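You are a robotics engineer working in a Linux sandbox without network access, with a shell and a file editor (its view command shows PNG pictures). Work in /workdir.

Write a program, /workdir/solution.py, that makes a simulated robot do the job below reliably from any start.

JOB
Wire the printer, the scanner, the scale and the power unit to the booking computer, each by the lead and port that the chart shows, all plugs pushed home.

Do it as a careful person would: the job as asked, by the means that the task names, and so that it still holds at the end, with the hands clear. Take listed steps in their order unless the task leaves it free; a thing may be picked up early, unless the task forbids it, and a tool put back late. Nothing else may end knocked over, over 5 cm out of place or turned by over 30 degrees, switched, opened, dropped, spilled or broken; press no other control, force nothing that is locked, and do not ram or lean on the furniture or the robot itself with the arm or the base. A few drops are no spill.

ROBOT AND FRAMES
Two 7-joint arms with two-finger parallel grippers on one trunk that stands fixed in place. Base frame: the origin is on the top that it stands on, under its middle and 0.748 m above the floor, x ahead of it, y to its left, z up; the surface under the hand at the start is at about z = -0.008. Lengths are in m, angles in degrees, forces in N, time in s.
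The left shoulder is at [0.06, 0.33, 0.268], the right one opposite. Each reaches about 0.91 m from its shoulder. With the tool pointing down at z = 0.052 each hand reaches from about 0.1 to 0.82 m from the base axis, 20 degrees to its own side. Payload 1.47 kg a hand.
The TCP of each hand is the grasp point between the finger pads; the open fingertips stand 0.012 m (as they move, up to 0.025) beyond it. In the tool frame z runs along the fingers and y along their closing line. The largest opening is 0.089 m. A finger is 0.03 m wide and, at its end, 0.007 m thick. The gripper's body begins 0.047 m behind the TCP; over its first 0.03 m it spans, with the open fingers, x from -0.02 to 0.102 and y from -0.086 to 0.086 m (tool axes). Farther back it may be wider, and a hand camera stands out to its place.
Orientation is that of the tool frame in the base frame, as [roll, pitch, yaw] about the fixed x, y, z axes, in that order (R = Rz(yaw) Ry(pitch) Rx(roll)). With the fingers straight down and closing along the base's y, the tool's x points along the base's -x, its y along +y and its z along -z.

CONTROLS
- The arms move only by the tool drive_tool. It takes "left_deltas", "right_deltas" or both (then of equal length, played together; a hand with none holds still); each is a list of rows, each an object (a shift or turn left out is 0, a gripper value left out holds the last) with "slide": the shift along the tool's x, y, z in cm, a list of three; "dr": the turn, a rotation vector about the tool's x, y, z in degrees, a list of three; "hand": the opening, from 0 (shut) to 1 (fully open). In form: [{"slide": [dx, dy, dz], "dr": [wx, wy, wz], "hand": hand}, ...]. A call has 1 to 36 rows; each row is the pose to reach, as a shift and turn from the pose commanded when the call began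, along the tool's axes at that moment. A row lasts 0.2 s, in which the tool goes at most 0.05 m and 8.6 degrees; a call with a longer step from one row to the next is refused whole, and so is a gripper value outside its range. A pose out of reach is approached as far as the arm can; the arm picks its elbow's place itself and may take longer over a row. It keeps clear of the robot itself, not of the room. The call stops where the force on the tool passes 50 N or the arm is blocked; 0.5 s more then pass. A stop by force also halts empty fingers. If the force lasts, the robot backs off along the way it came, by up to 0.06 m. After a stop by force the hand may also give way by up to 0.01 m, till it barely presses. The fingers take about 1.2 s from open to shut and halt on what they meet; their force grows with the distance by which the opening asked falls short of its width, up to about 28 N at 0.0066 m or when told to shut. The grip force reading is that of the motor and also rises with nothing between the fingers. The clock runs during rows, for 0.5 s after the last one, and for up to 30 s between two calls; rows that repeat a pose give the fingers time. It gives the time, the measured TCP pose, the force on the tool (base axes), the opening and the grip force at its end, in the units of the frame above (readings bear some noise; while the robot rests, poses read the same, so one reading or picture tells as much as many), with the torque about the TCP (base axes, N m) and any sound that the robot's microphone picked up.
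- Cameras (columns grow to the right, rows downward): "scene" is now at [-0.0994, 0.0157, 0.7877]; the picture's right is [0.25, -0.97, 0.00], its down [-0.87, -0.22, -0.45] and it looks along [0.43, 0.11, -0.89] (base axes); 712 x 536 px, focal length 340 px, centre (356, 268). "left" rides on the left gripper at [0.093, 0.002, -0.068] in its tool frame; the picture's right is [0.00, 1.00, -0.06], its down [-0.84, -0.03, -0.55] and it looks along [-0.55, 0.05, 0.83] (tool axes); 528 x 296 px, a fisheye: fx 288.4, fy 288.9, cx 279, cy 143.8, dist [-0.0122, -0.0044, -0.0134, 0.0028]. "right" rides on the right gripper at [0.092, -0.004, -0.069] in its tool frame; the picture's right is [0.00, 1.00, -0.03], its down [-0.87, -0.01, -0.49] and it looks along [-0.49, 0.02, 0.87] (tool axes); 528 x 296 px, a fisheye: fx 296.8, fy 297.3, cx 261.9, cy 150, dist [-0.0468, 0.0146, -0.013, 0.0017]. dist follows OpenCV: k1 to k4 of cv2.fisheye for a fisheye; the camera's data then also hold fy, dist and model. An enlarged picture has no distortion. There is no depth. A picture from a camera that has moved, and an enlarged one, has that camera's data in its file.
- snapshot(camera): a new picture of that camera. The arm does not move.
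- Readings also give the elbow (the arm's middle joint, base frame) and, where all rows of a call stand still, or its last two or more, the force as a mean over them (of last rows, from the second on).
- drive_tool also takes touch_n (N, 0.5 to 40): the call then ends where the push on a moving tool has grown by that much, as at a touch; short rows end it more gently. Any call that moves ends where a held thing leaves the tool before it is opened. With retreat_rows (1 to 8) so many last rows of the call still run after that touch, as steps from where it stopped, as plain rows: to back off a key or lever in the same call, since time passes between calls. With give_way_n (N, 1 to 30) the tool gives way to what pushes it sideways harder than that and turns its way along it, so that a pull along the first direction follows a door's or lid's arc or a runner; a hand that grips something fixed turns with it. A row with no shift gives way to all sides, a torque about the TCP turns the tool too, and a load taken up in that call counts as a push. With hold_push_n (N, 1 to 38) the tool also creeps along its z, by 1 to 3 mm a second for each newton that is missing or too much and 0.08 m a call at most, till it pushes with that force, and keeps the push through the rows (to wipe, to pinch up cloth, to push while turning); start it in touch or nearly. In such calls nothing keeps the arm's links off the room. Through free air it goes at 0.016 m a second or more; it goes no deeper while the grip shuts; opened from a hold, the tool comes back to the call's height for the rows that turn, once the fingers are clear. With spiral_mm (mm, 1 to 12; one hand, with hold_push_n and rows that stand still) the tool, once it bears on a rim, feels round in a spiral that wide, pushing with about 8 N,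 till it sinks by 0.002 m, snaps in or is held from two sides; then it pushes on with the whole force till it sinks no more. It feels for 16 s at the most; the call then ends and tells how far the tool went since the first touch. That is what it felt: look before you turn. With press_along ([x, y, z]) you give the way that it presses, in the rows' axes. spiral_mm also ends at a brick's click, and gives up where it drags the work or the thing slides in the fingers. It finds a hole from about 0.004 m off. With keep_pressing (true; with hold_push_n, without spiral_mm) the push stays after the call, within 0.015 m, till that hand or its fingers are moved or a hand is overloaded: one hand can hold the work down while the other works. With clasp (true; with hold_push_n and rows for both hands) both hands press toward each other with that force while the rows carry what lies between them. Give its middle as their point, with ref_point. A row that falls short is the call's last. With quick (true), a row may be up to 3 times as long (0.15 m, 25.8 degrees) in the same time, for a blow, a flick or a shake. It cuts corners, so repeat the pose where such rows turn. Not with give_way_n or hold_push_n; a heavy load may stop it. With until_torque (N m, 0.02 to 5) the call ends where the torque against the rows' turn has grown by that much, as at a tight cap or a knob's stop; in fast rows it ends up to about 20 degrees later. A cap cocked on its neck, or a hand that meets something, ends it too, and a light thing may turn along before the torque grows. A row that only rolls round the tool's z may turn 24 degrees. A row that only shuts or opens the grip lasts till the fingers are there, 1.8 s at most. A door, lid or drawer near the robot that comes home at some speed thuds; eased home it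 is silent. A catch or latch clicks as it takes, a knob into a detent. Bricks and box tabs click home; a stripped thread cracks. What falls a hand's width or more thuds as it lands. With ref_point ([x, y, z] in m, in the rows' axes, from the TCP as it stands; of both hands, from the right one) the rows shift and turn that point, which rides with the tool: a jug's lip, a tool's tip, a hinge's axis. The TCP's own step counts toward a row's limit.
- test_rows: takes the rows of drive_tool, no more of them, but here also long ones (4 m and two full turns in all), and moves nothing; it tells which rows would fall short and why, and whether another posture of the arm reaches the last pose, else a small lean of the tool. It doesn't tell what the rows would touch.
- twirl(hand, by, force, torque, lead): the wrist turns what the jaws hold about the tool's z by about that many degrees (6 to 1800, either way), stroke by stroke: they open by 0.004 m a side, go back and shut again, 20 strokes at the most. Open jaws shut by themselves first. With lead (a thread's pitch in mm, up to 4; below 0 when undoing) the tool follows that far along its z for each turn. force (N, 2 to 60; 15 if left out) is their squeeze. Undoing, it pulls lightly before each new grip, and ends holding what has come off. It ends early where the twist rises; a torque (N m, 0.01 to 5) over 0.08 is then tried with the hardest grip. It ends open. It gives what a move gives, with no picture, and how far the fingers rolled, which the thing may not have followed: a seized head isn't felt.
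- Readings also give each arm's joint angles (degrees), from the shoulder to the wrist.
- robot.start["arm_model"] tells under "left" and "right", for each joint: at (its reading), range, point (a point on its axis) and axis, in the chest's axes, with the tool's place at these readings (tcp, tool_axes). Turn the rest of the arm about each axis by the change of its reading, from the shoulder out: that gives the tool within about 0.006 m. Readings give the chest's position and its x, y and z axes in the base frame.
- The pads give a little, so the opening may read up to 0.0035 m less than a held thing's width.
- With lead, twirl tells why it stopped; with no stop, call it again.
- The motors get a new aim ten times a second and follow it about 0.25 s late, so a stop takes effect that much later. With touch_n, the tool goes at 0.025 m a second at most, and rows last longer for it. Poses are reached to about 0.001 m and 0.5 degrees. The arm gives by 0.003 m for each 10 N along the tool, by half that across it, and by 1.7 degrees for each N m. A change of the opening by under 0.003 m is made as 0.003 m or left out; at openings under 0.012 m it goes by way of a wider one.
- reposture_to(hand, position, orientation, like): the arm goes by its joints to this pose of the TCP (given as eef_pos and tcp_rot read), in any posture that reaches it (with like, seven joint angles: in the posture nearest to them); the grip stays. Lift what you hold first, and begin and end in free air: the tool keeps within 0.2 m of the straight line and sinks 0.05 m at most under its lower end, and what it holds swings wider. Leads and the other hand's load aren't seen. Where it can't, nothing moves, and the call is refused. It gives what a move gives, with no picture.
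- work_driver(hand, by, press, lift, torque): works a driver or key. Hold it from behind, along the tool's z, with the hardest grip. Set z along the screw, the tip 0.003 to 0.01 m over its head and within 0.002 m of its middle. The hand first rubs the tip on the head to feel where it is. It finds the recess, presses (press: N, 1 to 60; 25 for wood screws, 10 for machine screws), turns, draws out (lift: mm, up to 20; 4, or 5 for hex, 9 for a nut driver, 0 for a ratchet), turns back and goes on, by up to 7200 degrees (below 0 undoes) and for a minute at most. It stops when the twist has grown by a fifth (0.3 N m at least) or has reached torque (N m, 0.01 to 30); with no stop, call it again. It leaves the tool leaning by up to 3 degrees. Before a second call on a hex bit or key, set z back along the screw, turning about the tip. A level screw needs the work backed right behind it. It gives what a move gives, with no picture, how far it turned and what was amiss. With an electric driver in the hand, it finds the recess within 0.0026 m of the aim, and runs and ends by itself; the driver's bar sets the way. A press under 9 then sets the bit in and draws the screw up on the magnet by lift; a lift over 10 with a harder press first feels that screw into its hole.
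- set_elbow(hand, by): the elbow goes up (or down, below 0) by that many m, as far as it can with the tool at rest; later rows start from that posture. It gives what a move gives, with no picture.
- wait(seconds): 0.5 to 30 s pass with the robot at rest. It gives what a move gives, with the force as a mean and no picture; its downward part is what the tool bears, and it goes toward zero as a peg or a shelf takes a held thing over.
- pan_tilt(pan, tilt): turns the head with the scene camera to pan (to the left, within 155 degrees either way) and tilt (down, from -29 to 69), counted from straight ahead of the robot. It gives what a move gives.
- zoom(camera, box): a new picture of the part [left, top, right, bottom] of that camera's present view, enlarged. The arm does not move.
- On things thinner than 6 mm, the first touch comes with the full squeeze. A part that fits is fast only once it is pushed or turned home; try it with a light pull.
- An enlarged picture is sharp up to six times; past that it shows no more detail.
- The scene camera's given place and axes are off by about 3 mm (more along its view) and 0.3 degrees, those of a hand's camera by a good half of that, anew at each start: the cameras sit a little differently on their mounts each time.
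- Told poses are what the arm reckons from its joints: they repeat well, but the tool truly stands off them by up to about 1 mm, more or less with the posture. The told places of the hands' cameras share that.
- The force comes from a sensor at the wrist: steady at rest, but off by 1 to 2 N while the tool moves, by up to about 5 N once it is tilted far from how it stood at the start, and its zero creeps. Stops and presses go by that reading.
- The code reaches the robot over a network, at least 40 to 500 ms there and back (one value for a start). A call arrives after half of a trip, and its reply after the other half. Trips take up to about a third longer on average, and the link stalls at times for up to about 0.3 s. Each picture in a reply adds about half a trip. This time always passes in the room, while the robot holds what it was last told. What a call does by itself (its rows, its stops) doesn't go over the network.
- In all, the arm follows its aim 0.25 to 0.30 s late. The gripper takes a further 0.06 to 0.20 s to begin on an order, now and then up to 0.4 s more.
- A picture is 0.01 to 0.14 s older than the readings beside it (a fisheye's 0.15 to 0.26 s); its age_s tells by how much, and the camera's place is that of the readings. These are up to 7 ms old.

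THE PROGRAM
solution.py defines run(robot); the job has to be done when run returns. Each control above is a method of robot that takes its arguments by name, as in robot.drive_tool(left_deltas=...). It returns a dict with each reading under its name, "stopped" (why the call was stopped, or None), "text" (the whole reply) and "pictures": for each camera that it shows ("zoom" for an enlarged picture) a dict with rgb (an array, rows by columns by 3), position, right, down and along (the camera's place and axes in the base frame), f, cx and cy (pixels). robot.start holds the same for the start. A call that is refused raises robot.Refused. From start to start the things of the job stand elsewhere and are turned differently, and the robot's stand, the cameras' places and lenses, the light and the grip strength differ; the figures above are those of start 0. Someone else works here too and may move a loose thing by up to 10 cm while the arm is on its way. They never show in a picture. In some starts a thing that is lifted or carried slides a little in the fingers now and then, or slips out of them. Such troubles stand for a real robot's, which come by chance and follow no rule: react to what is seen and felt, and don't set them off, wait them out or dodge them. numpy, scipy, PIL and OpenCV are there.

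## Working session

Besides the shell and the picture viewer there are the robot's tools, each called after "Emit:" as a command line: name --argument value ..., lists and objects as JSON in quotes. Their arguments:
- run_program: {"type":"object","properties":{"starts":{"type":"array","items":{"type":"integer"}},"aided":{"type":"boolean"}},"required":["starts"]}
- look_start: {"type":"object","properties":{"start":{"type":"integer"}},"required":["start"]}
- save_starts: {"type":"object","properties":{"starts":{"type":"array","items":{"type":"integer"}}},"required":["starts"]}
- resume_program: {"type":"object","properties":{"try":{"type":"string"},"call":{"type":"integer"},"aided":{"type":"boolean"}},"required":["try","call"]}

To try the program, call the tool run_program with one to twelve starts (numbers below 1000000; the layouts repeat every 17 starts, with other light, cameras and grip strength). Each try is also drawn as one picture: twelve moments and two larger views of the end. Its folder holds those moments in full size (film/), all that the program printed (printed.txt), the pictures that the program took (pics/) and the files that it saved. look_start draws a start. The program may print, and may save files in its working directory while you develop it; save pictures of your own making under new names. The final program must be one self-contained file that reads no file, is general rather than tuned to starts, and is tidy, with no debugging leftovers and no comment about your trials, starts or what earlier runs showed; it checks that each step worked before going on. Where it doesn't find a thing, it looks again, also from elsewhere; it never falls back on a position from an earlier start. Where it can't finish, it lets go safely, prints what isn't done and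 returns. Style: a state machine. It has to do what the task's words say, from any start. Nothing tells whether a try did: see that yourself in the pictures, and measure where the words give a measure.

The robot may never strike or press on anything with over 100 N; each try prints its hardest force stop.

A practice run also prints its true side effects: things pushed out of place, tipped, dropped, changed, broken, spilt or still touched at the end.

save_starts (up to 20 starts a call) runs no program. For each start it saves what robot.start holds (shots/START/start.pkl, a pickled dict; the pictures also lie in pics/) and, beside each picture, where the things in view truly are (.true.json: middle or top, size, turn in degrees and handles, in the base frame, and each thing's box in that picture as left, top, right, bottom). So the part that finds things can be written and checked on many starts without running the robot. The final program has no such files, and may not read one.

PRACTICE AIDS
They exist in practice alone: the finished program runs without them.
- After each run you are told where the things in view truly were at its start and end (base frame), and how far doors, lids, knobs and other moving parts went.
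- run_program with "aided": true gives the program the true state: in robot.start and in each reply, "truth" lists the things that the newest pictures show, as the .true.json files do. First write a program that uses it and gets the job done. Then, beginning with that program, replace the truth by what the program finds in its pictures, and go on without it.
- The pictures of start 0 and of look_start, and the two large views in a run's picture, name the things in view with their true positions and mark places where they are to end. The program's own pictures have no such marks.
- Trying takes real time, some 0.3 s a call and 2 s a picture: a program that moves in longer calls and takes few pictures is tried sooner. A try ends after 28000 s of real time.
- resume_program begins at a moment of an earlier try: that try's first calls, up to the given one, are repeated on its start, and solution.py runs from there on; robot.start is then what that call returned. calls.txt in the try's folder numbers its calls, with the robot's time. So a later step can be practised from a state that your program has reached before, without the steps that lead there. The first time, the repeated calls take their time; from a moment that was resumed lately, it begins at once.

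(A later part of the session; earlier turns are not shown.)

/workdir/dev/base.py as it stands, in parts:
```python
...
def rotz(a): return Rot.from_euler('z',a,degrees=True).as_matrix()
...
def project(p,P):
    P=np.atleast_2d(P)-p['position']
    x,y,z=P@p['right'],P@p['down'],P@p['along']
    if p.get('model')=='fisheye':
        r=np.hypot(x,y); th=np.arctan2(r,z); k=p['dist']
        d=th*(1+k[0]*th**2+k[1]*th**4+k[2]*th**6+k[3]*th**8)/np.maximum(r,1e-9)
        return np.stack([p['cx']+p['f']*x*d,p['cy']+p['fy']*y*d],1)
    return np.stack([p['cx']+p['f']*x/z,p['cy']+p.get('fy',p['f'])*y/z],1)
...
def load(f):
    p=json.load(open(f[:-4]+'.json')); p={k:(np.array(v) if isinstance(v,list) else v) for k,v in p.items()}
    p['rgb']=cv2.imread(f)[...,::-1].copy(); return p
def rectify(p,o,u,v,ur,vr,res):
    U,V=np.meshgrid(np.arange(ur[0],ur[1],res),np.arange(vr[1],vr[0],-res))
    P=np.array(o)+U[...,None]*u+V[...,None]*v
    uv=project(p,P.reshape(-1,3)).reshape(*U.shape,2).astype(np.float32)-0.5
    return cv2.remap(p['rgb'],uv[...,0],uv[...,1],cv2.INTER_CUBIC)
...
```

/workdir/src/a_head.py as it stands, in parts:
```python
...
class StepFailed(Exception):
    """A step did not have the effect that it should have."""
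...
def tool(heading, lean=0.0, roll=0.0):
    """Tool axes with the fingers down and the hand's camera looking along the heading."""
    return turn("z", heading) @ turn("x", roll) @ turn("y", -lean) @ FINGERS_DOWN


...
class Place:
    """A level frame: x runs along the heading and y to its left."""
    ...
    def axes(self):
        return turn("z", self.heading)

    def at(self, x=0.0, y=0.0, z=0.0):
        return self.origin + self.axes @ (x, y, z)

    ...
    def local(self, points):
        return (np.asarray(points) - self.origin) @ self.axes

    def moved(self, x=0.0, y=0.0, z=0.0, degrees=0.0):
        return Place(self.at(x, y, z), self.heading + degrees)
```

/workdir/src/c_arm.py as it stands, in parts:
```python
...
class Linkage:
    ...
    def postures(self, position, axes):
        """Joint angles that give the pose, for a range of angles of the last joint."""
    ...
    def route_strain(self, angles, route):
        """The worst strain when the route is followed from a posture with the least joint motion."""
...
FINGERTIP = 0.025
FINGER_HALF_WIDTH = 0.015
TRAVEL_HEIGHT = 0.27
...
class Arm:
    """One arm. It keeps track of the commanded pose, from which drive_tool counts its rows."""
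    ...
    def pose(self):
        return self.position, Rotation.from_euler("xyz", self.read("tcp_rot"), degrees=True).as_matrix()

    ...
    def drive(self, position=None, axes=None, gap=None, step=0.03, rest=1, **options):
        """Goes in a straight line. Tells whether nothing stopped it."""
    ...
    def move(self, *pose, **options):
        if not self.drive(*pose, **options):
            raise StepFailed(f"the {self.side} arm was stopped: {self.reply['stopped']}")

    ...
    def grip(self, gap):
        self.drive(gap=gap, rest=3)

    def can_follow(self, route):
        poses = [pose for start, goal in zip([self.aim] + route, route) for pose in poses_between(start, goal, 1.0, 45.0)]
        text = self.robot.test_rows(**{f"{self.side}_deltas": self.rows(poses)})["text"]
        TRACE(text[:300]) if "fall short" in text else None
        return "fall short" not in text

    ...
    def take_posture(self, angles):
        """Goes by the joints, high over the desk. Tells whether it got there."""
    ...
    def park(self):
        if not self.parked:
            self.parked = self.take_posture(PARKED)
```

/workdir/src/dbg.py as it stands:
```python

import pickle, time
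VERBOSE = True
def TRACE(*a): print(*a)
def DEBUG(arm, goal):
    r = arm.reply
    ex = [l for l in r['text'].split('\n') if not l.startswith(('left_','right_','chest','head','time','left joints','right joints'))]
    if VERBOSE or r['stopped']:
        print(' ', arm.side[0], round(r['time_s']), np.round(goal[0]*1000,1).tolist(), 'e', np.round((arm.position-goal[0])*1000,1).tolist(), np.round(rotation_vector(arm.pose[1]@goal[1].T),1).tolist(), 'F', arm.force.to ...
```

```bash
cd /workdir && cat > src/t_common.py <<'E'
class T:
    def __init__(s,robot):
        s.robot=robot; s.arms=[Arm(robot,h) for h in('left','right')]
        for a in s.arms: a.park()
    def begin(s,route,arms=None,flip=None):
        route=[(np.array([*route[0][0][:2],max(TRAVEL_HEIGHT,route[0][0][2])]),route[0][1])]+route
        c=[(a.linkage.route_strain(q,route),i,q) for i,a in enumerate(s.arms) if arms is None or a.side in arms for q in a.linkage.postures(*route[0]) if flip is None or (q[5]<0)==flip]
        for cost,i,q in sorted(c,key=lambda t:t[0])[:4]:
            if cost==np.inf: break
            a=s.arms[i]; s.arms[1-i].park(); print('cost',round(cost,2))
            if a.take_posture(q) and a.can_follow(route[1:]): return a
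        raise StepFailed('no posture')
    def snap(s,a,name):
        r=s.robot.snapshot(camera=a if isinstance(a,str) else a.side); pickle.dump(r,open(name+'.pkl','wb')); return r
    def zoom(s,a,P,k,name):
        v=s.robot.start['pictures'][a.side]; p0=np.array(s.robot.start[a.side+'_eef_pos']); R0=Rotation.from_euler('xyz',s.robot.start[a.side+'_tcp_rot'],degrees=True).as_matrix()
        p,R=a.pose; Q=p0+R0@R.T@(P-p)-v['position']; x,y,z=Q@v['right'],Q@v['down'],Q@v['along']; r=np.hypot(x,y); d=np.arctan2(r,z)/r
        u,w=v['cx']+v['f']*x*d,v['cy']+v['f']*y*d; h=264/k; u=np.clip(u,h,528-h); w=np.clip(w,h,296-h)
        r=s.robot.zoom(camera=a.side,box=[int(u-h),int(w-h),int(u+h),int(w+h)]); pickle.dump(r,open(name+'.pkl','wb')); return r
E
cat src/a_head.py src/dbg.py src/c_arm.py src/t_common.py > solution.py; cat >> solution.py <<'E'
def run(robot):
    t=T(robot); z=-0.006
    P=lambda x,y,h:Place(np.array([x,y,z]),h)
    comp,scale,scan,power,prn=P(.465,-.05,-4),P(.442,-.269,0),P(.425,.169,2),P(.391,-.428,-1),P(.432,.321,-15)
    t.snap('scene','view')
    def push(d,name):
        R=tool(d.heading,10); corner=R@(-FINGER_HALF_WIDTH,0,FINGERTIP)
        route=[(d.at(-0.07,0,0.12),tool(d.heading)),(d.at(-0.07,0,0.027)-corner,R),(d.at(0.0,0,0.027)-corner,R)]
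        a=t.begin(route); a.move(*route[0],gap=0.089); t.snap(a,name+'_a'); t.zoom(a,d.at(-.055,0,.036),2,name+'_z')
        a.move(*route[1],gap=0,rest=4); F0=a.force
        a.drive(*route[2],touch_n=22,step=0.005)
        print(name,'face',d.local(a.position+a.pose[1]@(-FINGER_HALF_WIDTH,0,FINGERTIP)).round(4),a.force-F0)
        a.drive(a.aim[0]+d.axes[:,0]*0.006,rest=3)
        print(name,'face',d.local(a.position+a.pose[1]@(-FINGER_HALF_WIDTH,0,FINGERTIP)).round(4),a.force-F0)
        f=d.local(a.position+a.pose[1]@(-FINGER_HALF_WIDTH,0,FINGERTIP))[0]
        a.drive(*route[1]); return f
    f=push(comp,'comp'); row=comp.moved(f+0.055)
    push(scale,'scale')
    def carry(d,name,slot,gx,gz,gh,gap):
        g=lambda D,dz:(D.at(gx,0,gz+dz),tool(D.heading+gh))
        route=[g(d,0.09),g(d,0),g(d,0.008),g(slot,0.008),g(slot,0)]
        a=t.begin(route); a.move(*route[0],gap=0.089,rest=4); t.snap(a,name+'_top')
        a.drive(*route[1],touch_n=8,step=0.005); a.grip(0); a.grip(0)
        a.drive(*g(d,0.012),rest=3,step=0.004); t.snap(a,name+'_held'); t.snap('scene',name+'_s')
        a.drive(*g(slot,0.012),step=0.01); a.drive(*route[4],step=0.004,rest=3); a.grip(0.089); a.drive(*g(slot,0.06))
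        push(slot,name)
    for args in ((power,'power',row.moved(-0.006,-0.36),0,0.062,180,0.089),(scan,'scan',row.moved(-0.006,0.195),0.032,0.155,180,0.089),(prn,'prn',row.moved(-0.006,0.335),0.02,0.118,90,0.089)):
        try: carry(*args)
        except StepFailed as e: print('FAIL',e)
    for a in t.arms: a.park()
E
```

```text
(no output)
```

Emit:
run_program --starts '[22]' --aided true

```text
start 22: the program ran to its end; ended at 185 s after 102 calls; force stops 0; side effects: none; picture: runs/014_start22/film.png
truly, at the start (base frame, m): white lead middle [0.232, 0.114, -0.003]; white plug middle [0.22, 0.311, -0.001], turned 47.0 degrees; white plug middle [0.16, -0.095, -0.001], turned 178.0 degrees; orange lead middle [0.282, 0.012, -0.003]; orange plug middle [0.319, 0.214, -0.001], turned -26.0 degrees; orange plug middle [0.218, -0.169, -0.001], turned 119.0 degrees; yellow lead middle [0.335, -0.189, -0.003]; yellow plug middle [0.381, 0.006, 0.001], turned -16.0 degrees; yellow plug middle [0.226, -0.338, 0.001], turned 111.0 degrees; black lead middle [0.275, -0.232, -0.003]; black plug middle [0.263, 0.014, 0.0], turned -6.0 degrees; black plug middle [0.299, -0.477, 0.0], turned -172.0 degrees; desk scale middle [0.442, -0.269, 0.029], turned -90.0 degrees; desk scanner middle [0.425, 0.169, 0.077], turned -88.0 degrees; booking computer middle [0.465, -0.05, 0.026], turned -94.0 degrees; power unit middle [0.391, -0.428, 0.029], turned -91.0 degrees
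truly, at the end (base frame, m): white lead middle [0.232, 0.114, -0.003]; white plug middle [0.22, 0.311, -0.001], turned 47.0 degrees; white plug middle [0.16, -0.095, -0.001], turned 178.0 degrees; orange lead middle [0.282, 0.012, -0.003]; orange plug middle [0.319, 0.214, -0.001], turned -26.0 degrees; orange plug middle [0.218, -0.169, -0.001], turned 119.0 degrees; yellow lead middle [0.335, -0.189, -0.003]; yellow plug middle [0.381, 0.006, 0.001], turned -16.0 degrees; yellow plug middle [0.226, -0.338, 0.001], turned 111.0 degrees; black lead middle [0.275, -0.232, -0.003]; black plug middle [0.263, 0.014, 0.0], turned -6.0 degrees; black plug middle [0.299, -0.477, 0.0], turned -172.0 degrees
.5, -0.2] F [-0.1, -0.1, 0.0] 0.0  
  r 131 [384.5, 151.1, 270.0] e [-1.6, -2.3, -0.2] [0.1, -0.4, -0.2] F [-0.4, -0.5, -0.5] 0.0  
posture right [  0. -50. -25. 105.   0. 125.   0.] [ -1. -50. -25. 105.   0. 125.  -1.] None 133.7
cost 0.0
posture left [   6.  -16.   -3.  127.   -1.   70. -102.] [   7.  -16.   -4.  127.   -1.   70. -102.] None 136.6
  l 139 [451.3, 315.8, 202.0] e [-0.8, 0.5, -0.1] [-0.1, 0.0, 0.0] F [-0.3, -0.1, 0.1] 0.0889  
  l 144 [451.3, 315.8, 112.0] e [-0.3, 0.6, -0.4] [-0.1, 0.0, 0.0] F [-0.3, 0.1, 0.1] 0.0889  
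  l 146 [451.3, 315.8, 112.0] e [-2.9, 1.0, 0.0] [0.0, 0.4, 0.2] F [-7.5, 2.3, 3.7] 0.0629  
  l 148 [451.3, 315.8, 112.0] e [-2.9, 1.0, -0.1] [0.1, 0.4, 0.2] F [-7.3, 2.2, 3.6] 0.0629  
  l 150 [451.3, 315.8, 124.0] e [-0.6, -0.1, -0.6] [0.2, -0.1, 0.3] F [-0.6, 0.7, -13.6] 0.0629  
  l 154 [503.1, 283.2, 124.0] e [-0.5, 0.1, 0.2] [-0.1, 0.1, 0.3] F [-0.4, 0.0, -13.6] 0.0629  
  l 156 [503.1, 283.2, 112.0] e [-0.4, 0.3, 0.4] [-0.1, 0.0, 0.3] F [-0.3, -0.1, -13.6] 0.0629  
  l 159 [503.1, 283.2, 112.0] e [-0.1, 0.2, -0.4] [-0.1, 0.0, 0.3] F [-0.3, 0.2, 0.1] 0.0889  
  l 160 [503.1, 283.2, 172.0] e [-0.7, 0.3, -0.2] [-0.1, 0.0, 0.3] F [-0.4, 0.1, -0.1] 0.0889  
cost 1.63
  l 162 [503.1, 283.2, 270.0] e [-0.7, -0.2, -0.3] [-0.1, 0.0, 0.3] F [-0.5, 0.1, 0.1] 0.0889  
posture left [-55. -39.  48. 131.  29.  79. 156.] [-53. -38.  47. 132.  28.  78. 157.] None 167.8
  l 170 [413.3, 289.4, 114.0] e [0.4, -0.0, 0.4] [-0.1, 0.0, -0.1] F [-0.6, 0.0, 0.1] 0.0889  
  l 173 [394.2, 290.8, 43.0] e [-0.1, 0.6, -0.2] [0.1, -0.1, 0.0] F [-0.6, 0.0, -0.2] 0.0  
  l 175 [464.1, 285.9, 43.0] e [-49.3, 3.8, -1.0] [0.0, 0.5, 0.1] F [-0.8, 0.0, -0.1] 0.0 stopped in row 8 (left hand): the force on the tool changed by as much as was asked; the commanded pose now lies on the row's line, as far along as the tool got ["stopped in row 8 (left hand): the force on the tool changed by as much as was asked; the commanded pose now lies on the row's line, as far along as the tool got"]
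prn face [-0.0496  0.0004  0.0258] [-0.2  0.   0.1]
  l 177 [420.8, 289.3, 42.0] e [-5.7, 0.8, -0.8] [0.0, 0.4, -0.1] F [-15.4, 1.5, 5.6] 0.0  
prn face [-0.0495  0.0008  0.0249] [-14.8   1.5   5.8]
  l 178 [394.2, 290.8, 43.0] e [0.1, -0.2, 0.7] [0.2, -0.5, -0.1] F [-0.5, 0.0, 0.0] 0.0  
  l 180 [394.2, 290.8, 270.0] e [-2.1, -0.1, 1.1] [0.1, -0.5, 0.0] F [-0.7, 0.2, -0.2] 0.0  
posture left [  0. -50. -25. 105.   0. 125.   0.] [ -1. -50. -25. 105.   0. 125.  -1.] None 184.4
```

```bash
cd /workdir && sed -i "s/ex or '')/[e for e in ex if e != r['stopped']] or '')/; s/r\['stopped'\] or '',/(r['stopped'] or '')[:75],/" src/dbg.py && sed 's/stopped in row.*/STOP/' runs/014_start22/printed.txt | head -88 | cut -c1-150
```

```text
posture left [  0. -50. -25. 105.   0. 125.   0.] [ -1. -50. -25. 105.   0. 125.  -1.] None 3.6
posture right [  0. -50. -25. 105.   0. 125.   0.] [ -1. -50. -25. 105.   0. 125.  -1.] None 7.4
cost 0.02
posture right [  18.   -8.   21.  118.    3.   69. -138.] [  21.   -7.   19.  118.    3.   70. -138.] None 11.6
  r 14 [395.2, -45.1, 114.0] e [0.8, -0.1, -0.1] [0.0, 0.1, -0.0] F [0.3, -0.6, 0.1] 0.0889  
  r 17 [376.1, -43.8, 43.0] e [1.5, -0.0, -0.1] [-0.1, -0.4, -0.1] F [0.2, -0.1, -0.3] 0.0  
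  r 19 [445.9, -48.7, 43.0] e [-53.9, 5.1, -0.3] [-0.4, 0.3, 0.3] F [-0.5, 0.0, 0.2] 0.0 STOP
comp face [-0.0543  0.0013  0.0266] [-0.7  0.1  0.5]
  r 20 [398.0, -44.0, 42.7] e [-6.0, 0.2, 0.1] [0.4, -0.0, -0.2] F [-11.0, 0.4, 2.9] 0.0  
comp face [-0.0543  0.0011  0.0267] [-11.2   0.5   3.2]
  r 21 [376.1, -43.8, 43.0] e [-0.3, -1.1, 0.4] [0.3, -0.6, -0.3] F [0.1, -0.2, -0.2] 0.0  
cost 0.88
  r 24 [376.1, -43.8, 270.0] e [-2.5, -2.6, 0.7] [0.4, -0.6, -0.3] F [0.0, 0.1, 0.0] 0.0  
posture right [  51.  -38.  -31.  138.  -19.   76. -150.] [  50.  -38.  -31.  138.  -19.   76. -150.] None 26.0
  r 28 [372.0, -269.0, 114.0] e [-0.4, -0.8, 0.2] [-0.2, 0.2, 0.1] F [0.0, -0.3, -0.1] 0.0889  
  r 31 [352.9, -269.0, 43.0] e [-0.2, -1.3, 0.3] [-0.4, 0.0, -0.2] F [0.1, 0.0, 0.2] 0.0  
  r 34 [422.9, -269.0, 43.0] e [-49.9, -0.3, -1.0] [-0.5, 0.7, -0.1] F [-0.1, -0.2, 0.1] 0.0 STOP
scale face [-0.0502 -0.0005  0.0258] [-0.2 -0.2 -0.1]
  r 35 [379.0, -269.3, 42.0] e [-5.8, 0.0, 0.9] [0.4, 0.0, 0.1] F [-11.2, 1.1, 6.2] 0.0  
scale face [-0.05   -0.0003  0.0267] [-11.3   1.1   6. ]
  r 36 [352.9, -269.0, 43.0] e [-0.5, -0.7, 1.0] [0.5, -0.5, -0.0] F [-0.2, 0.0, -0.2] 0.0  
cost 0.01
  r 39 [352.9, -269.0, 270.0] e [-3.0, -1.9, 1.3] [0.4, -0.5, -0.0] F [0.1, 0.1, -0.1] 0.0  
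posture right [-23. -26.   6. 135.   3.  71. -18.] [-23. -26.   5. 135.   2.  71. -18.] None 42.3
  r 45 [391.0, -428.0, 146.0] e [-0.4, 0.4, 0.0] [0.2, 0.1, 0.2] F [-0.1, -0.2, 0.0] 0.0889  
  r 50 [391.0, -428.0, 56.0] e [-0.7, 0.5, -0.1] [0.2, 0.1, 0.2] F [-0.2, 0.1, -0.1] 0.0889  
  r 52 [391.0, -428.0, 56.0] e [-1.2, 0.7, 0.1] [0.1, -0.0, 0.3] F [-3.4, 1.8, 1.5] 0.0801  
  r 54 [391.0, -428.0, 56.0] e [-1.2, 0.6, 0.0] [0.1, -0.0, 0.2] F [-2.2, -1.1, -0.2] 0.0801  
  r 56 [391.0, -428.0, 68.0] e [-0.3, 0.0, -0.5] [0.1, 0.2, 0.2] F [0.0, -0.1, -9.9] 0.0801  
  r 58 [434.6, -408.8, 68.0] e [-0.9, 0.5, -0.5] [0.2, -0.0, 0.3] F [-0.1, 0.2, -10.0] 0.0801  
  r 60 [434.6, -408.8, 56.0] e [-0.6, 0.6, 0.1] [0.1, -0.0, 0.3] F [-0.1, 0.0, -9.4] 0.0801  
  r 62 [434.6, -408.8, 56.0] e [-0.7, 0.6, 0.0] [0.1, -0.0, 0.3] F [0.2, 0.2, 0.0] 0.0889  
  r 64 [434.6, -408.8, 116.0] e [-0.4, 0.6, 0.1] [0.1, -0.0, 0.3] F [-0.3, 0.0, -0.2] 0.0889  
cost 1.02
  r 66 [434.6, -408.8, 270.0] e [-0.0, 0.8, 0.1] [0.1, -0.0, 0.3] F [0.0, -0.2, -0.3] 0.0889  
posture right [-55. -40.  32. 139.  21.  77. 150.] [-56. -40.  33. 139.  21.  77. 150.] None 69.8
  r 72 [364.8, -403.9, 114.0] e [0.3, 1.0, 0.3] [0.4, -0.1, 0.2] F [0.0, -0.2, 0.1] 0.0889  
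  r 75 [345.7, -402.5, 43.0] e [0.5, 1.0, 0.2] [0.3, 0.2, 0.1] F [-0.1, 0.2, -0.1] 0.0  
  r 77 [415.6, -407.4, 43.0] e [-48.4, 4.1, -1.2] [0.5, 0.8, -0.1] F [-1.9, -0.5, -0.3] 0.0 STOP
power face [-0.0489  0.0009  0.0255] [-1.8 -0.7 -0.2]
  r 79 [373.2, -403.7, 41.8] e [-5.9, 0.6, 0.2] [-0.1, 0.1, -0.1] F [-12.8, -0.2, 4.6] 0.0  
power face [-0.0488  0.001   0.0257] [-12.7  -0.4   4.7]
  r 80 [345.7, -402.5, 43.0] e [0.4, 0.0, 1.0] [-0.3, -0.7, 0.1] F [-0.1, 0.1, 0.0] 0.0  
  r 83 [345.7, -402.5, 270.0] e [-2.5, 1.9, 1.3] [-0.4, -0.7, 0.1] F [-0.1, 0.0, -0.4] 0.0  
posture right [  0. -50. -25. 105.   0. 125.   0.] [ -1. -50. -25. 105.   0. 125.  -1.] None 86.6
cost 0.0
posture left [ 22.  -9.  -0. 120.  -0.  69.  24.] [ 21.  -9.   1. 120.   0.  69.  24.] None 88.8
  l 91 [457.0, 170.1, 239.0] e [0.0, 0.7, 0.1] [0.0, 0.0, 0.0] F [-0.2, 0.0, 0.0] 0.0889  
  l 96 [457.0, 170.1, 149.0] e [-0.2, 0.9, -0.3] [-0.0, 0.1, 0.0] F [-0.3, 0.0, 0.1] 0.0889  
  l 98 [457.0, 170.1, 149.0] e [0.0, 0.7, 0.5] [-0.2, -0.1, -0.0] F [0.1, -2.3, 0.0] 0.072  
  l 100 [457.0, 170.1, 149.0] e [0.0, 0.7, 0.5] [-0.2, -0.1, -0.0] F [-0.2, -2.6, 0.0] 0.072  
  l 102 [457.0, 170.1, 161.0] e [-0.3, 0.8, 0.3] [-0.0, -0.0, -0.1] F [-0.8, -0.1, -8.8] 0.072  
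  l 105 [505.3, 142.7, 161.0] e [-0.2, 0.3, -0.7] [0.1, -0.0, 0.1] F [-0.5, 0.0, -8.9] 0.072  
  l 107 [505.3, 142.7, 149.0] e [-0.2, 0.7, 0.4] [0.1, 0.1, 0.1] F [-0.2, 0.4, -6.6] 0.072  
  l 109 [505.3, 142.7, 149.0] e [-0.1, 0.4, -0.2] [0.1, 0.1, 0.1] F [-0.4, -0.2, 0.0] 0.0889  
  l 110 [505.3, 142.7, 209.0] e [-0.1, 0.4, 0.1] [0.1, 0.1, 0.1] F [-0.5, 0.0, -0.1] 0.0889  
  l 112 [505.3, 142.7, 270.0] e [-0.3, 0.5, 0.5] [0.1, -0.0, 0.1] F [-0.3, -0.1, 0.0] 0.0889  
posture left [  0. -50. -25. 105.   0. 125.   0.] [ -0. -50. -25. 105.   0. 125.  -0.] None 114.0
cost 0.01
posture right [  49.   23.    7.   80.   -3.   77. -120.] [  47.   23.   10.   80.   -4.   77. -119.] None 117.4
  r 120 [403.5, 149.8, 114.0] e [0.5, -1.5, 0.6] [-0.2, 0.2, -0.1] F [0.2, 0.1, -0.2] 0.0889  
  r 123 [384.5, 151.1, 43.0] e [-0.3, -1.1, 0.9] [0.0, 0.1, -0.1] F [0.0, 0.3, 0.0] 0.0  
  r 125 [454.3, 146.2, 43.0] e [-48.8, 3.6, 0.5] [-0.4, 0.5, 0.1] F [-1.8, -0.4, 0.7] 0.0 STOP
scan face [-0.0491  0.0001  0.0273] [-1.8 -0.7  0.7]
  r 127 [411.5, 149.4, 43.5] e [-6.0, 0.2, -0.1] [0.5, -0.0, -0.1] F [-8.4, 0.0, 2.2] 0.0  
scan face [-0.0491  0.      0.0272] [-8.4 -0.3  2.2]
  r 128 [384.5, 151.1, 43.0] e [0.1, -0.7, 0.6] [0.1, -0.5, -0.2] F [-0.1, -0.1, 0.0] 0.0  
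  r 131 [384.5, 151.1, 270.0] e [-1.6, -2.3, -0.2] [0.1, -0.4, -0.2] F [-0.4, -0.5, -0.5] 0.0  
posture right [  0. -50. -25. 105.   0. 125.   0.] [ -1. -50. -25. 105.   0. 125.  -1.] None 133.7
cost 0.0
posture left [   6.  -16.   -3.  127.   -1.   70. -102.] [   7.  -16.   -4.  127.   -1.   70. -102.] None 136.6
  l 139 [451.3, 315.8, 202.0] e [-0.8, 0.5, -0.1] [-0.1, 0.0, 0.0] F [-0.3, -0.1, 0.1] 0.0889  
  l 144 [451.3, 315.8, 112.0] e [-0.3, 0.6, -0.4] [-0.1, 0.0, 0.0] F [-0.3, 0.1, 0.1] 0.0889  
  l 146 [451.3, 315.8, 112.0] e [-2.9, 1.0, 0.0] [0.0, 0.4, 0.2] F [-7.5, 2.3, 3.7] 0.0629  
  l 148 [451.3, 315.8, 112.0] e [-2.9, 1.0, -0.1] [0.1, 0.4, 0.2] F [-7.3, 2.2, 3.6] 0.0629  
  l 150 [451.3, 315.8, 124.0] e [-0.6, -0.1, -0.6] [0.2, -0.1, 0.3] F [-0.6, 0.7, -13.6] 0.0629  
  l 154 [503.1, 283.2, 124.0] e [-0.5, 0.1, 0.2] [-0.1, 0.1, 0.3] F [-0.4, 0.0, -13.6] 0.0629  
  l 156 [503.1, 283.2, 112.0] e [-0.4, 0.3, 0.4] [-0.1, 0.0, 0.3] F [-0.3, -0.1, -13.6] 0.0629  
  l 159 [503.1, 283.2, 112.0] e [-0.1, 0.2, -0.4] [-0.1, 0.0, 0.3] F [-0.3, 0.2, 0.1] 0.0889  
  l 160 [503.1, 283.2, 172.0] e [-0.7, 0.3, -0.2] [-0.1, 0.0, 0.3] F [-0.4, 0.1, -0.1] 0.0889  
cost 1.63
  l 162 [503.1, 283.2, 270.0] e [-0.7, -0.2, -0.3] [-0.1, 0.0, 0.3] F [-0.5, 0.1, 0.1] 0.0889  
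posture left [-55. -39.  48. 131.  29.  79. 156.] [-53. -38.  47. 132.  28.  78. 157.] None 167.8
  l 170 [413.3, 289.4, 114.0] e [0.4, -0.0, 0.4] [-0.1, 0.0, -0.1] F [-0.6, 0.0, 0.1] 0.0889  
  l 173 [394.2, 290.8, 43.0] e [-0.1, 0.6, -0.2] [0.1, -0.1, 0.0] F [-0.6, 0.0, -0.2] 0.0  
  l 175 [464.1, 285.9, 43.0] e [-49.3, 3.8, -1.0] [0.0, 0.5, 0.1] F [-0.8, 0.0, -0.1] 0.0 STOP
prn face [-0.0496  0.0004  0.0258] [-0.2  0.   0.1]
  l 177 [420.8, 289.3, 42.0] e [-5.7, 0.8, -0.8] [0.0, 0.4, -0.1] F [-15.4, 1.5, 5.6] 0.0  
```

View /workdir/runs/014_start22/film.png

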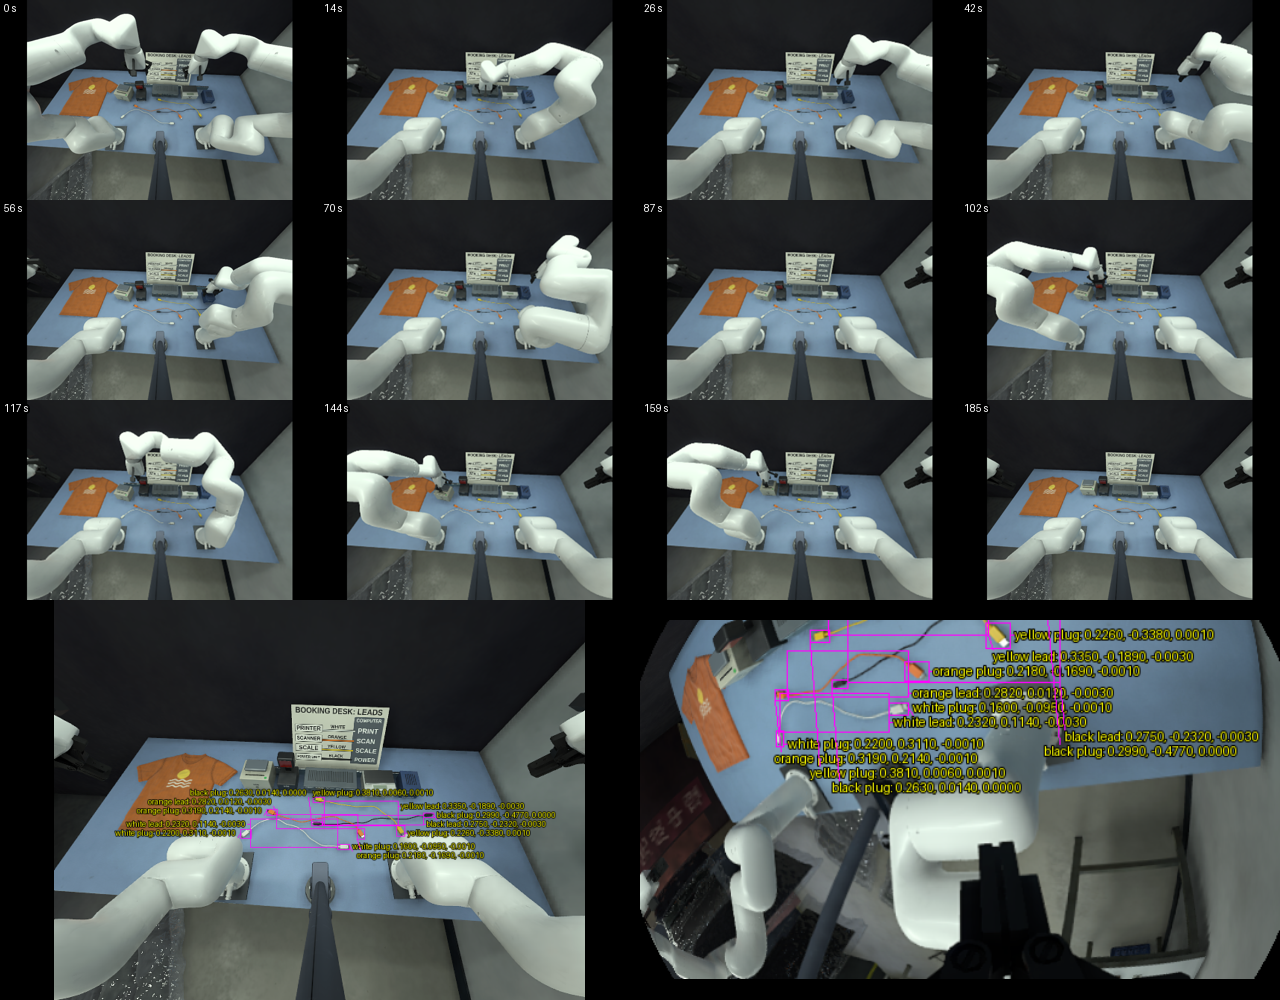

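```bash
cd /workdir && cat > dev/pm.py <<'E'
import sys,pickle,cv2,numpy as np,os
out,cols,w=sys.argv[1],int(sys.argv[2]),int(sys.argv[3]); ims=[]
for f in sys.argv[4:]:
    r=pickle.load(open(f,'rb')); im=list(r['pictures'].values())[0]['rgb'][...,::-1]
    im=cv2.resize(im,(w,im.shape[0]*w//im.shape[1]),interpolation=cv2.INTER_AREA).copy(); cv2.putText(im,os.path.basename(f)[:-4],(3,15),0,.5,(0,255,255),1); ims.append(im)
rows=[]
for i in range(0,len(ims),cols):
    r=ims[i:i+cols]; h=max(m.shape[0] for m in r); r=[np.pad(m,((0,h-m.shape[0]),(0,0),(0,0))) for m in r]; r+=[r[0]*0]*(cols-len(r)); rows.append(np.hstack(r))
cv2.imwrite(out,np.vstack(rows))
E
cd runs/014_start22 && python ../../dev/pm.py ../../tmp/m0.png 4 440 {power,scan,prn}_top.pkl comp_a.pkl {scale,power,scan,prn}_a.pkl {comp,power,scan,prn}_z.pkl
```

```text
(no output)
```

View /workdir/tmp/m0.png

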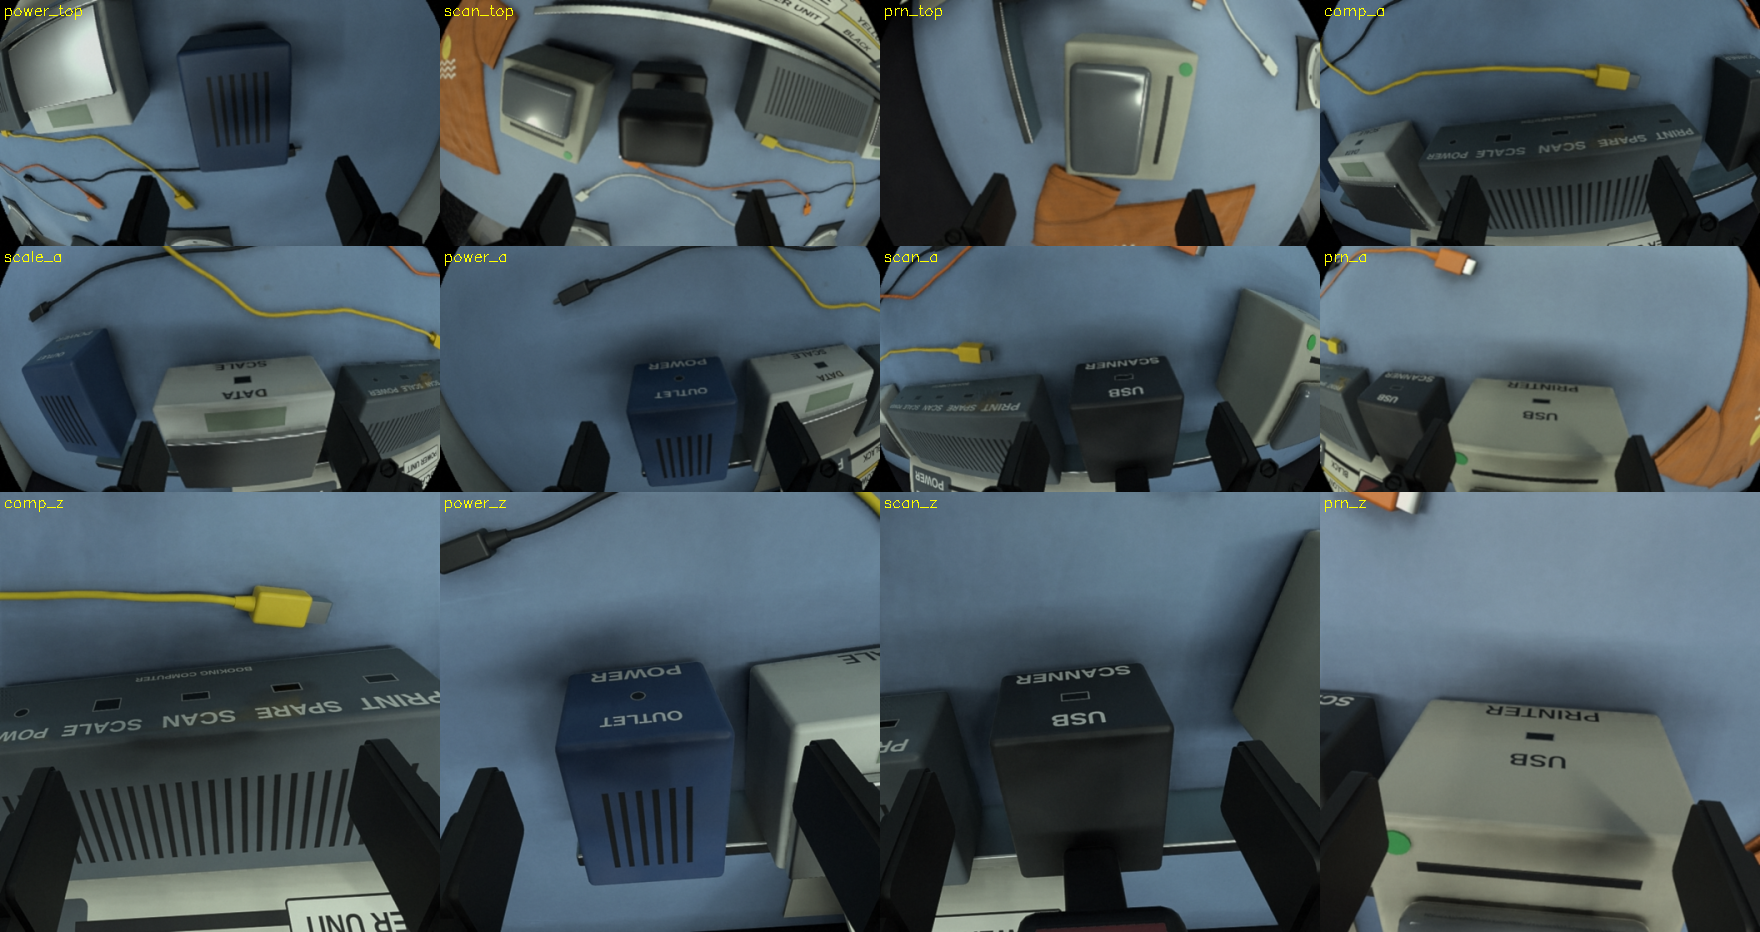

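```bash
cd /workdir && python - <<'E'
import pickle
L=pickle.load(open('dev/layouts.pkl','rb'))
L[4]['waybill printer']=(0.45,0.332,54); L[8]['power unit']=(0.506,-0.392,-60); L[9]['waybill printer']=(0.507,0.336,-18); L[11]['waybill printer']=(0.422,0.406,-21)
L[16]['power unit']=(0.401,-0.821,8); L[16]['desk scale']=(0.427,-0.633,1)
pickle.dump(L,open('dev/layouts.pkl','wb'))
E
cat > tmp/col.py <<'E'
import sys,glob; sys.path.insert(0,'dev')
from base import *
L=pickle.load(open('dev/layouts.pkl','rb'))
S={'white':('white plug L',0,0,.011),'whiteR':('white plug R',0,0,.011),'orange':('orange plug R',0,0,.011),'yellow':('yellow plug L',0,0,.014),'black':('black plug L',0,0,.013),'blackR':('black plug R',0,0,.013),
'ctop':('booking computer',-.04,0,.064),'cfront':('booking computer',-.055,.023,.028),'stop':('desk scale',-.04,.05,.064),'sfront':('desk scale',-.055,.04,.035),'lcd':('desk scale',-.04,0,.064),'plat':('desk scale',.02,0,.071),
'ntop':('desk scanner',-.03,0,.064),'nfront':('desk scanner',-.055,.025,.032),'nhead':('desk scanner',.03,0,.166),'red':('desk scanner',.005,0,.135),'ptop':('waybill printer',-.043,.02,.095),'pfront':('waybill printer',-.055,.04,.05),'lid':('waybill printer',.018,0,.111),'dot':('waybill printer',-.043,-.053,.095),'wtop':('power unit',-.04,0,.07),'wfront':('power unit',-.055,.025,.035)}
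out={k:[] for k in S}; T=[]
for i in range(17,34):
    d=glob.glob(f'runs/01[23]_start{i}')[0]; rs=[pickle.load(open(f'{d}/{n}.pkl','rb')) for n in('z1','z0','z2')]
    z0=[t for t in rs[0]['truth'] if 'plug' in t['name']][0]['foot_top_z'][0]
    im=rs[0]['pictures']['zoom']['rgb']; t=np.median(im[300:500].reshape(-1,3),0); T.append(t)
    for k,(n,x,y,z) in S.items():
        if n not in L[i%17]: continue
        a=L[i%17][n]; P=np.array([a[0],a[1],z0])+rotz(a[2])@[x,y,z]
        for r in rs:
            p=r['pictures']['zoom']; u,v=project(p,P)[0].astype(int)
            if 2<u<709 and 2<v<533:
                c=np.median(p['rgb'][v-1:v+2,u-1:u+2].reshape(-1,3),0)+1; out[k].append([c.mean()/t.mean(),np.log(c[0]/c[1]),np.log(c[2]/c[1])]); break
T=np.array(T); print('table',np.percentile(T.mean(1),[0,50,100]),np.percentile(np.log(T[:,0]/T[:,1]),[0,50,100]).round(2),np.percentile(np.log(T[:,2]/T[:,1]),[0,50,100]).round(2))
for k,v in out.items(): print(k.ljust(8),*[np.percentile(np.array(v)[:,j],[0,10,50,90,100]).round(2) for j in range(3)])
E
python tmp/col.py; cat > tmp/r5.py <<'E'
import sys; sys.path.insert(0,'dev')
from base import *
def R(f,a,z,res=.0004,w=.08,h=.075):
    p=list(pickle.load(open(f,'rb'))['pictures'].values())[0]; Z=rotz(a[2])
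    im=rectify(p,[a[0],a[1],-0.006+z],-Z[:,1],Z[:,0],(-w,w),(-h,h),res); im=(255*(im/255)**.6).astype(np.uint8)[...,::-1].copy()
    for k in range(-7,8):
        for j in range(-7,8): cv2.circle(im,(int((w+k*.01)/res),int((h+j*.01)/res)),2 if k==0 or j==0 else 1,(0,255,255),-1)
    cv2.putText(im,f'{z}',(3,15),0,.5,(0,0,255),1); return im
d='runs/014_start22/'; sc=(.425,.169,2); pr=(.432,.321,-15)
ims=[R(d+'power_top.pkl',(.391,-.428,-1),.07),R(d+'scan_top.pkl',sc,.166),R(d+'prn_top.pkl',pr,.111),R(d+'prn_top.pkl',pr,.095),R(d+'scale_a.pkl',(.442,-.269,0),.064),R(d+'scale_a.pkl',(.442,-.269,0),.071),R('runs/012_start22/z0.pkl',sc,.166)]
p=pickle.load(open('runs/012_start22/z0.pkl','rb'))['pictures']['zoom']; Z=rotz(2)
im=rectify(p,np.array([.425,.169,-0.006+.11])+Z[:,0]*.003,-Z[:,1],Z[:,2],(-.08,.08),(-.075,.075),.0004); im=(255*(im/255)**.6).astype(np.uint8)[...,::-1].copy()
for k in range(-7,8):
    for j in range(-7,8): cv2.circle(im,(int((.08+k*.01)/.0004),int((.075+j*.01)/.0004)),2 if k==0 or j==0 else 1,(0,255,255),-1)
ims.append(im)
cv2.imwrite('tmp/m0.png',np.vstack([np.hstack(ims[:4]),np.hstack(ims[4:])]))
E
python tmp/r5.py
```

```text
table [107.         134.         160.66666667] [-0.27 -0.16 -0.04] [-0.05  0.06  0.14]
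white    [0.91 1.15 1.45 1.71 1.77] [-0.15 -0.09 -0.03  0.05  0.06] [-0.15 -0.13 -0.08  0.    0.02]
whiteR   [0.9  1.12 1.45 1.68 1.77] [-0.14 -0.09 -0.03  0.03  0.06] [-0.14 -0.12 -0.08  0.02  0.04]
orange   [0.54 0.86 0.97 1.12 1.17] [0.42 0.44 0.51 0.6  0.63] [-1.1  -1.04 -0.66 -0.52 -0.44]
yellow   [0.72 0.85 1.07 1.27 1.3 ] [-0.15 -0.03  0.13  0.2   0.23] [-1.63 -1.43 -1.15 -0.58  0.02]
black    [0.35 0.44 0.5  0.77 0.98] [-0.24 -0.17 -0.04  0.02  0.06] [-0.1  -0.09 -0.03  0.04  0.13]
blackR   [0.2  0.27 0.38 0.64 0.98] [-0.47 -0.25 -0.03  0.06  0.07] [-0.1  -0.06  0.    0.11  0.12]
ctop     [0.65 0.68 0.76 0.83 0.9 ] [-0.14 -0.12 -0.09 -0.02  0.01] [-0.06 -0.05 -0.03  0.08  0.11]
cfront   [0.35 0.37 0.42 0.46 0.49] [-0.29 -0.24 -0.18 -0.11 -0.09] [0.   0.05 0.07 0.17 0.2 ]
stop     [1.12 1.27 1.41 1.58 1.8 ] [-0.1  -0.06 -0.03  0.04  0.06] [-0.13 -0.13 -0.09 -0.03  0.02]
sfront   [0.69 0.76 0.84 1.01 1.12] [-0.15 -0.12 -0.08 -0.02  0.01] [-0.09 -0.06 -0.03  0.06  0.12]
lcd      [0.81 0.89 0.97 1.21 1.58] [-0.15 -0.14 -0.1  -0.04 -0.01] [-0.26 -0.23 -0.18 -0.11 -0.09]
plat     [0.34 0.39 0.45 0.55 0.6 ] [-0.07 -0.07 -0.03  0.03  0.06] [-0.12 -0.1  -0.07 -0.    0.05]
ntop     [0.34 0.38 0.44 0.49 0.55] [-0.11 -0.08 -0.03  0.05  0.07] [-0.1  -0.08 -0.05  0.04  0.05]
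nfront   [0.23 0.25 0.3  0.37 0.72] [-0.3  -0.26 -0.2  -0.13 -0.09] [0.01 0.05 0.08 0.18 0.23]
nhead    [0.24 0.27 0.31 0.35 0.36] [-0.15 -0.09 -0.02  0.04  0.07] [-0.1  -0.08 -0.02  0.06  0.09]
red      [0.22 0.23 0.32 0.43 0.49] [0.62 0.65 0.95 1.41 1.46] [-0.27 -0.16  0.11  0.27  0.5 ]
ptop     [0.23 1.08 1.25 1.45 1.5 ] [-0.06 -0.05 -0.02  0.05  0.08] [-0.18 -0.18 -0.13 -0.04 -0.03]
pfront   [0.43 0.72 0.81 0.93 1.  ] [-0.13 -0.11 -0.05 -0.    0.02] [-0.14 -0.11 -0.06  0.02  0.07]
lid      [0.61 0.65 0.72 0.85 0.87] [-0.16 -0.13 -0.08 -0.01  0.  ] [-0.04 -0.04 -0.01  0.09  0.12]
dot      [0.68 0.75 0.87 1.42 1.48] [-0.77 -0.68 -0.43  0.02  0.06] [-0.62 -0.6  -0.42 -0.1  -0.03]
wtop     [0.5  0.51 0.55 0.6  0.62] [-0.41 -0.33 -0.24 -0.18 -0.15] [0.2  0.22 0.24 0.36 0.36]
wfront   [0.19 0.27 0.36 0.45 0.5 ] [-0.5  -0.46 -0.33 -0.28 -0.27] [0.15 0.19 0.31 0.38 0.41]
```

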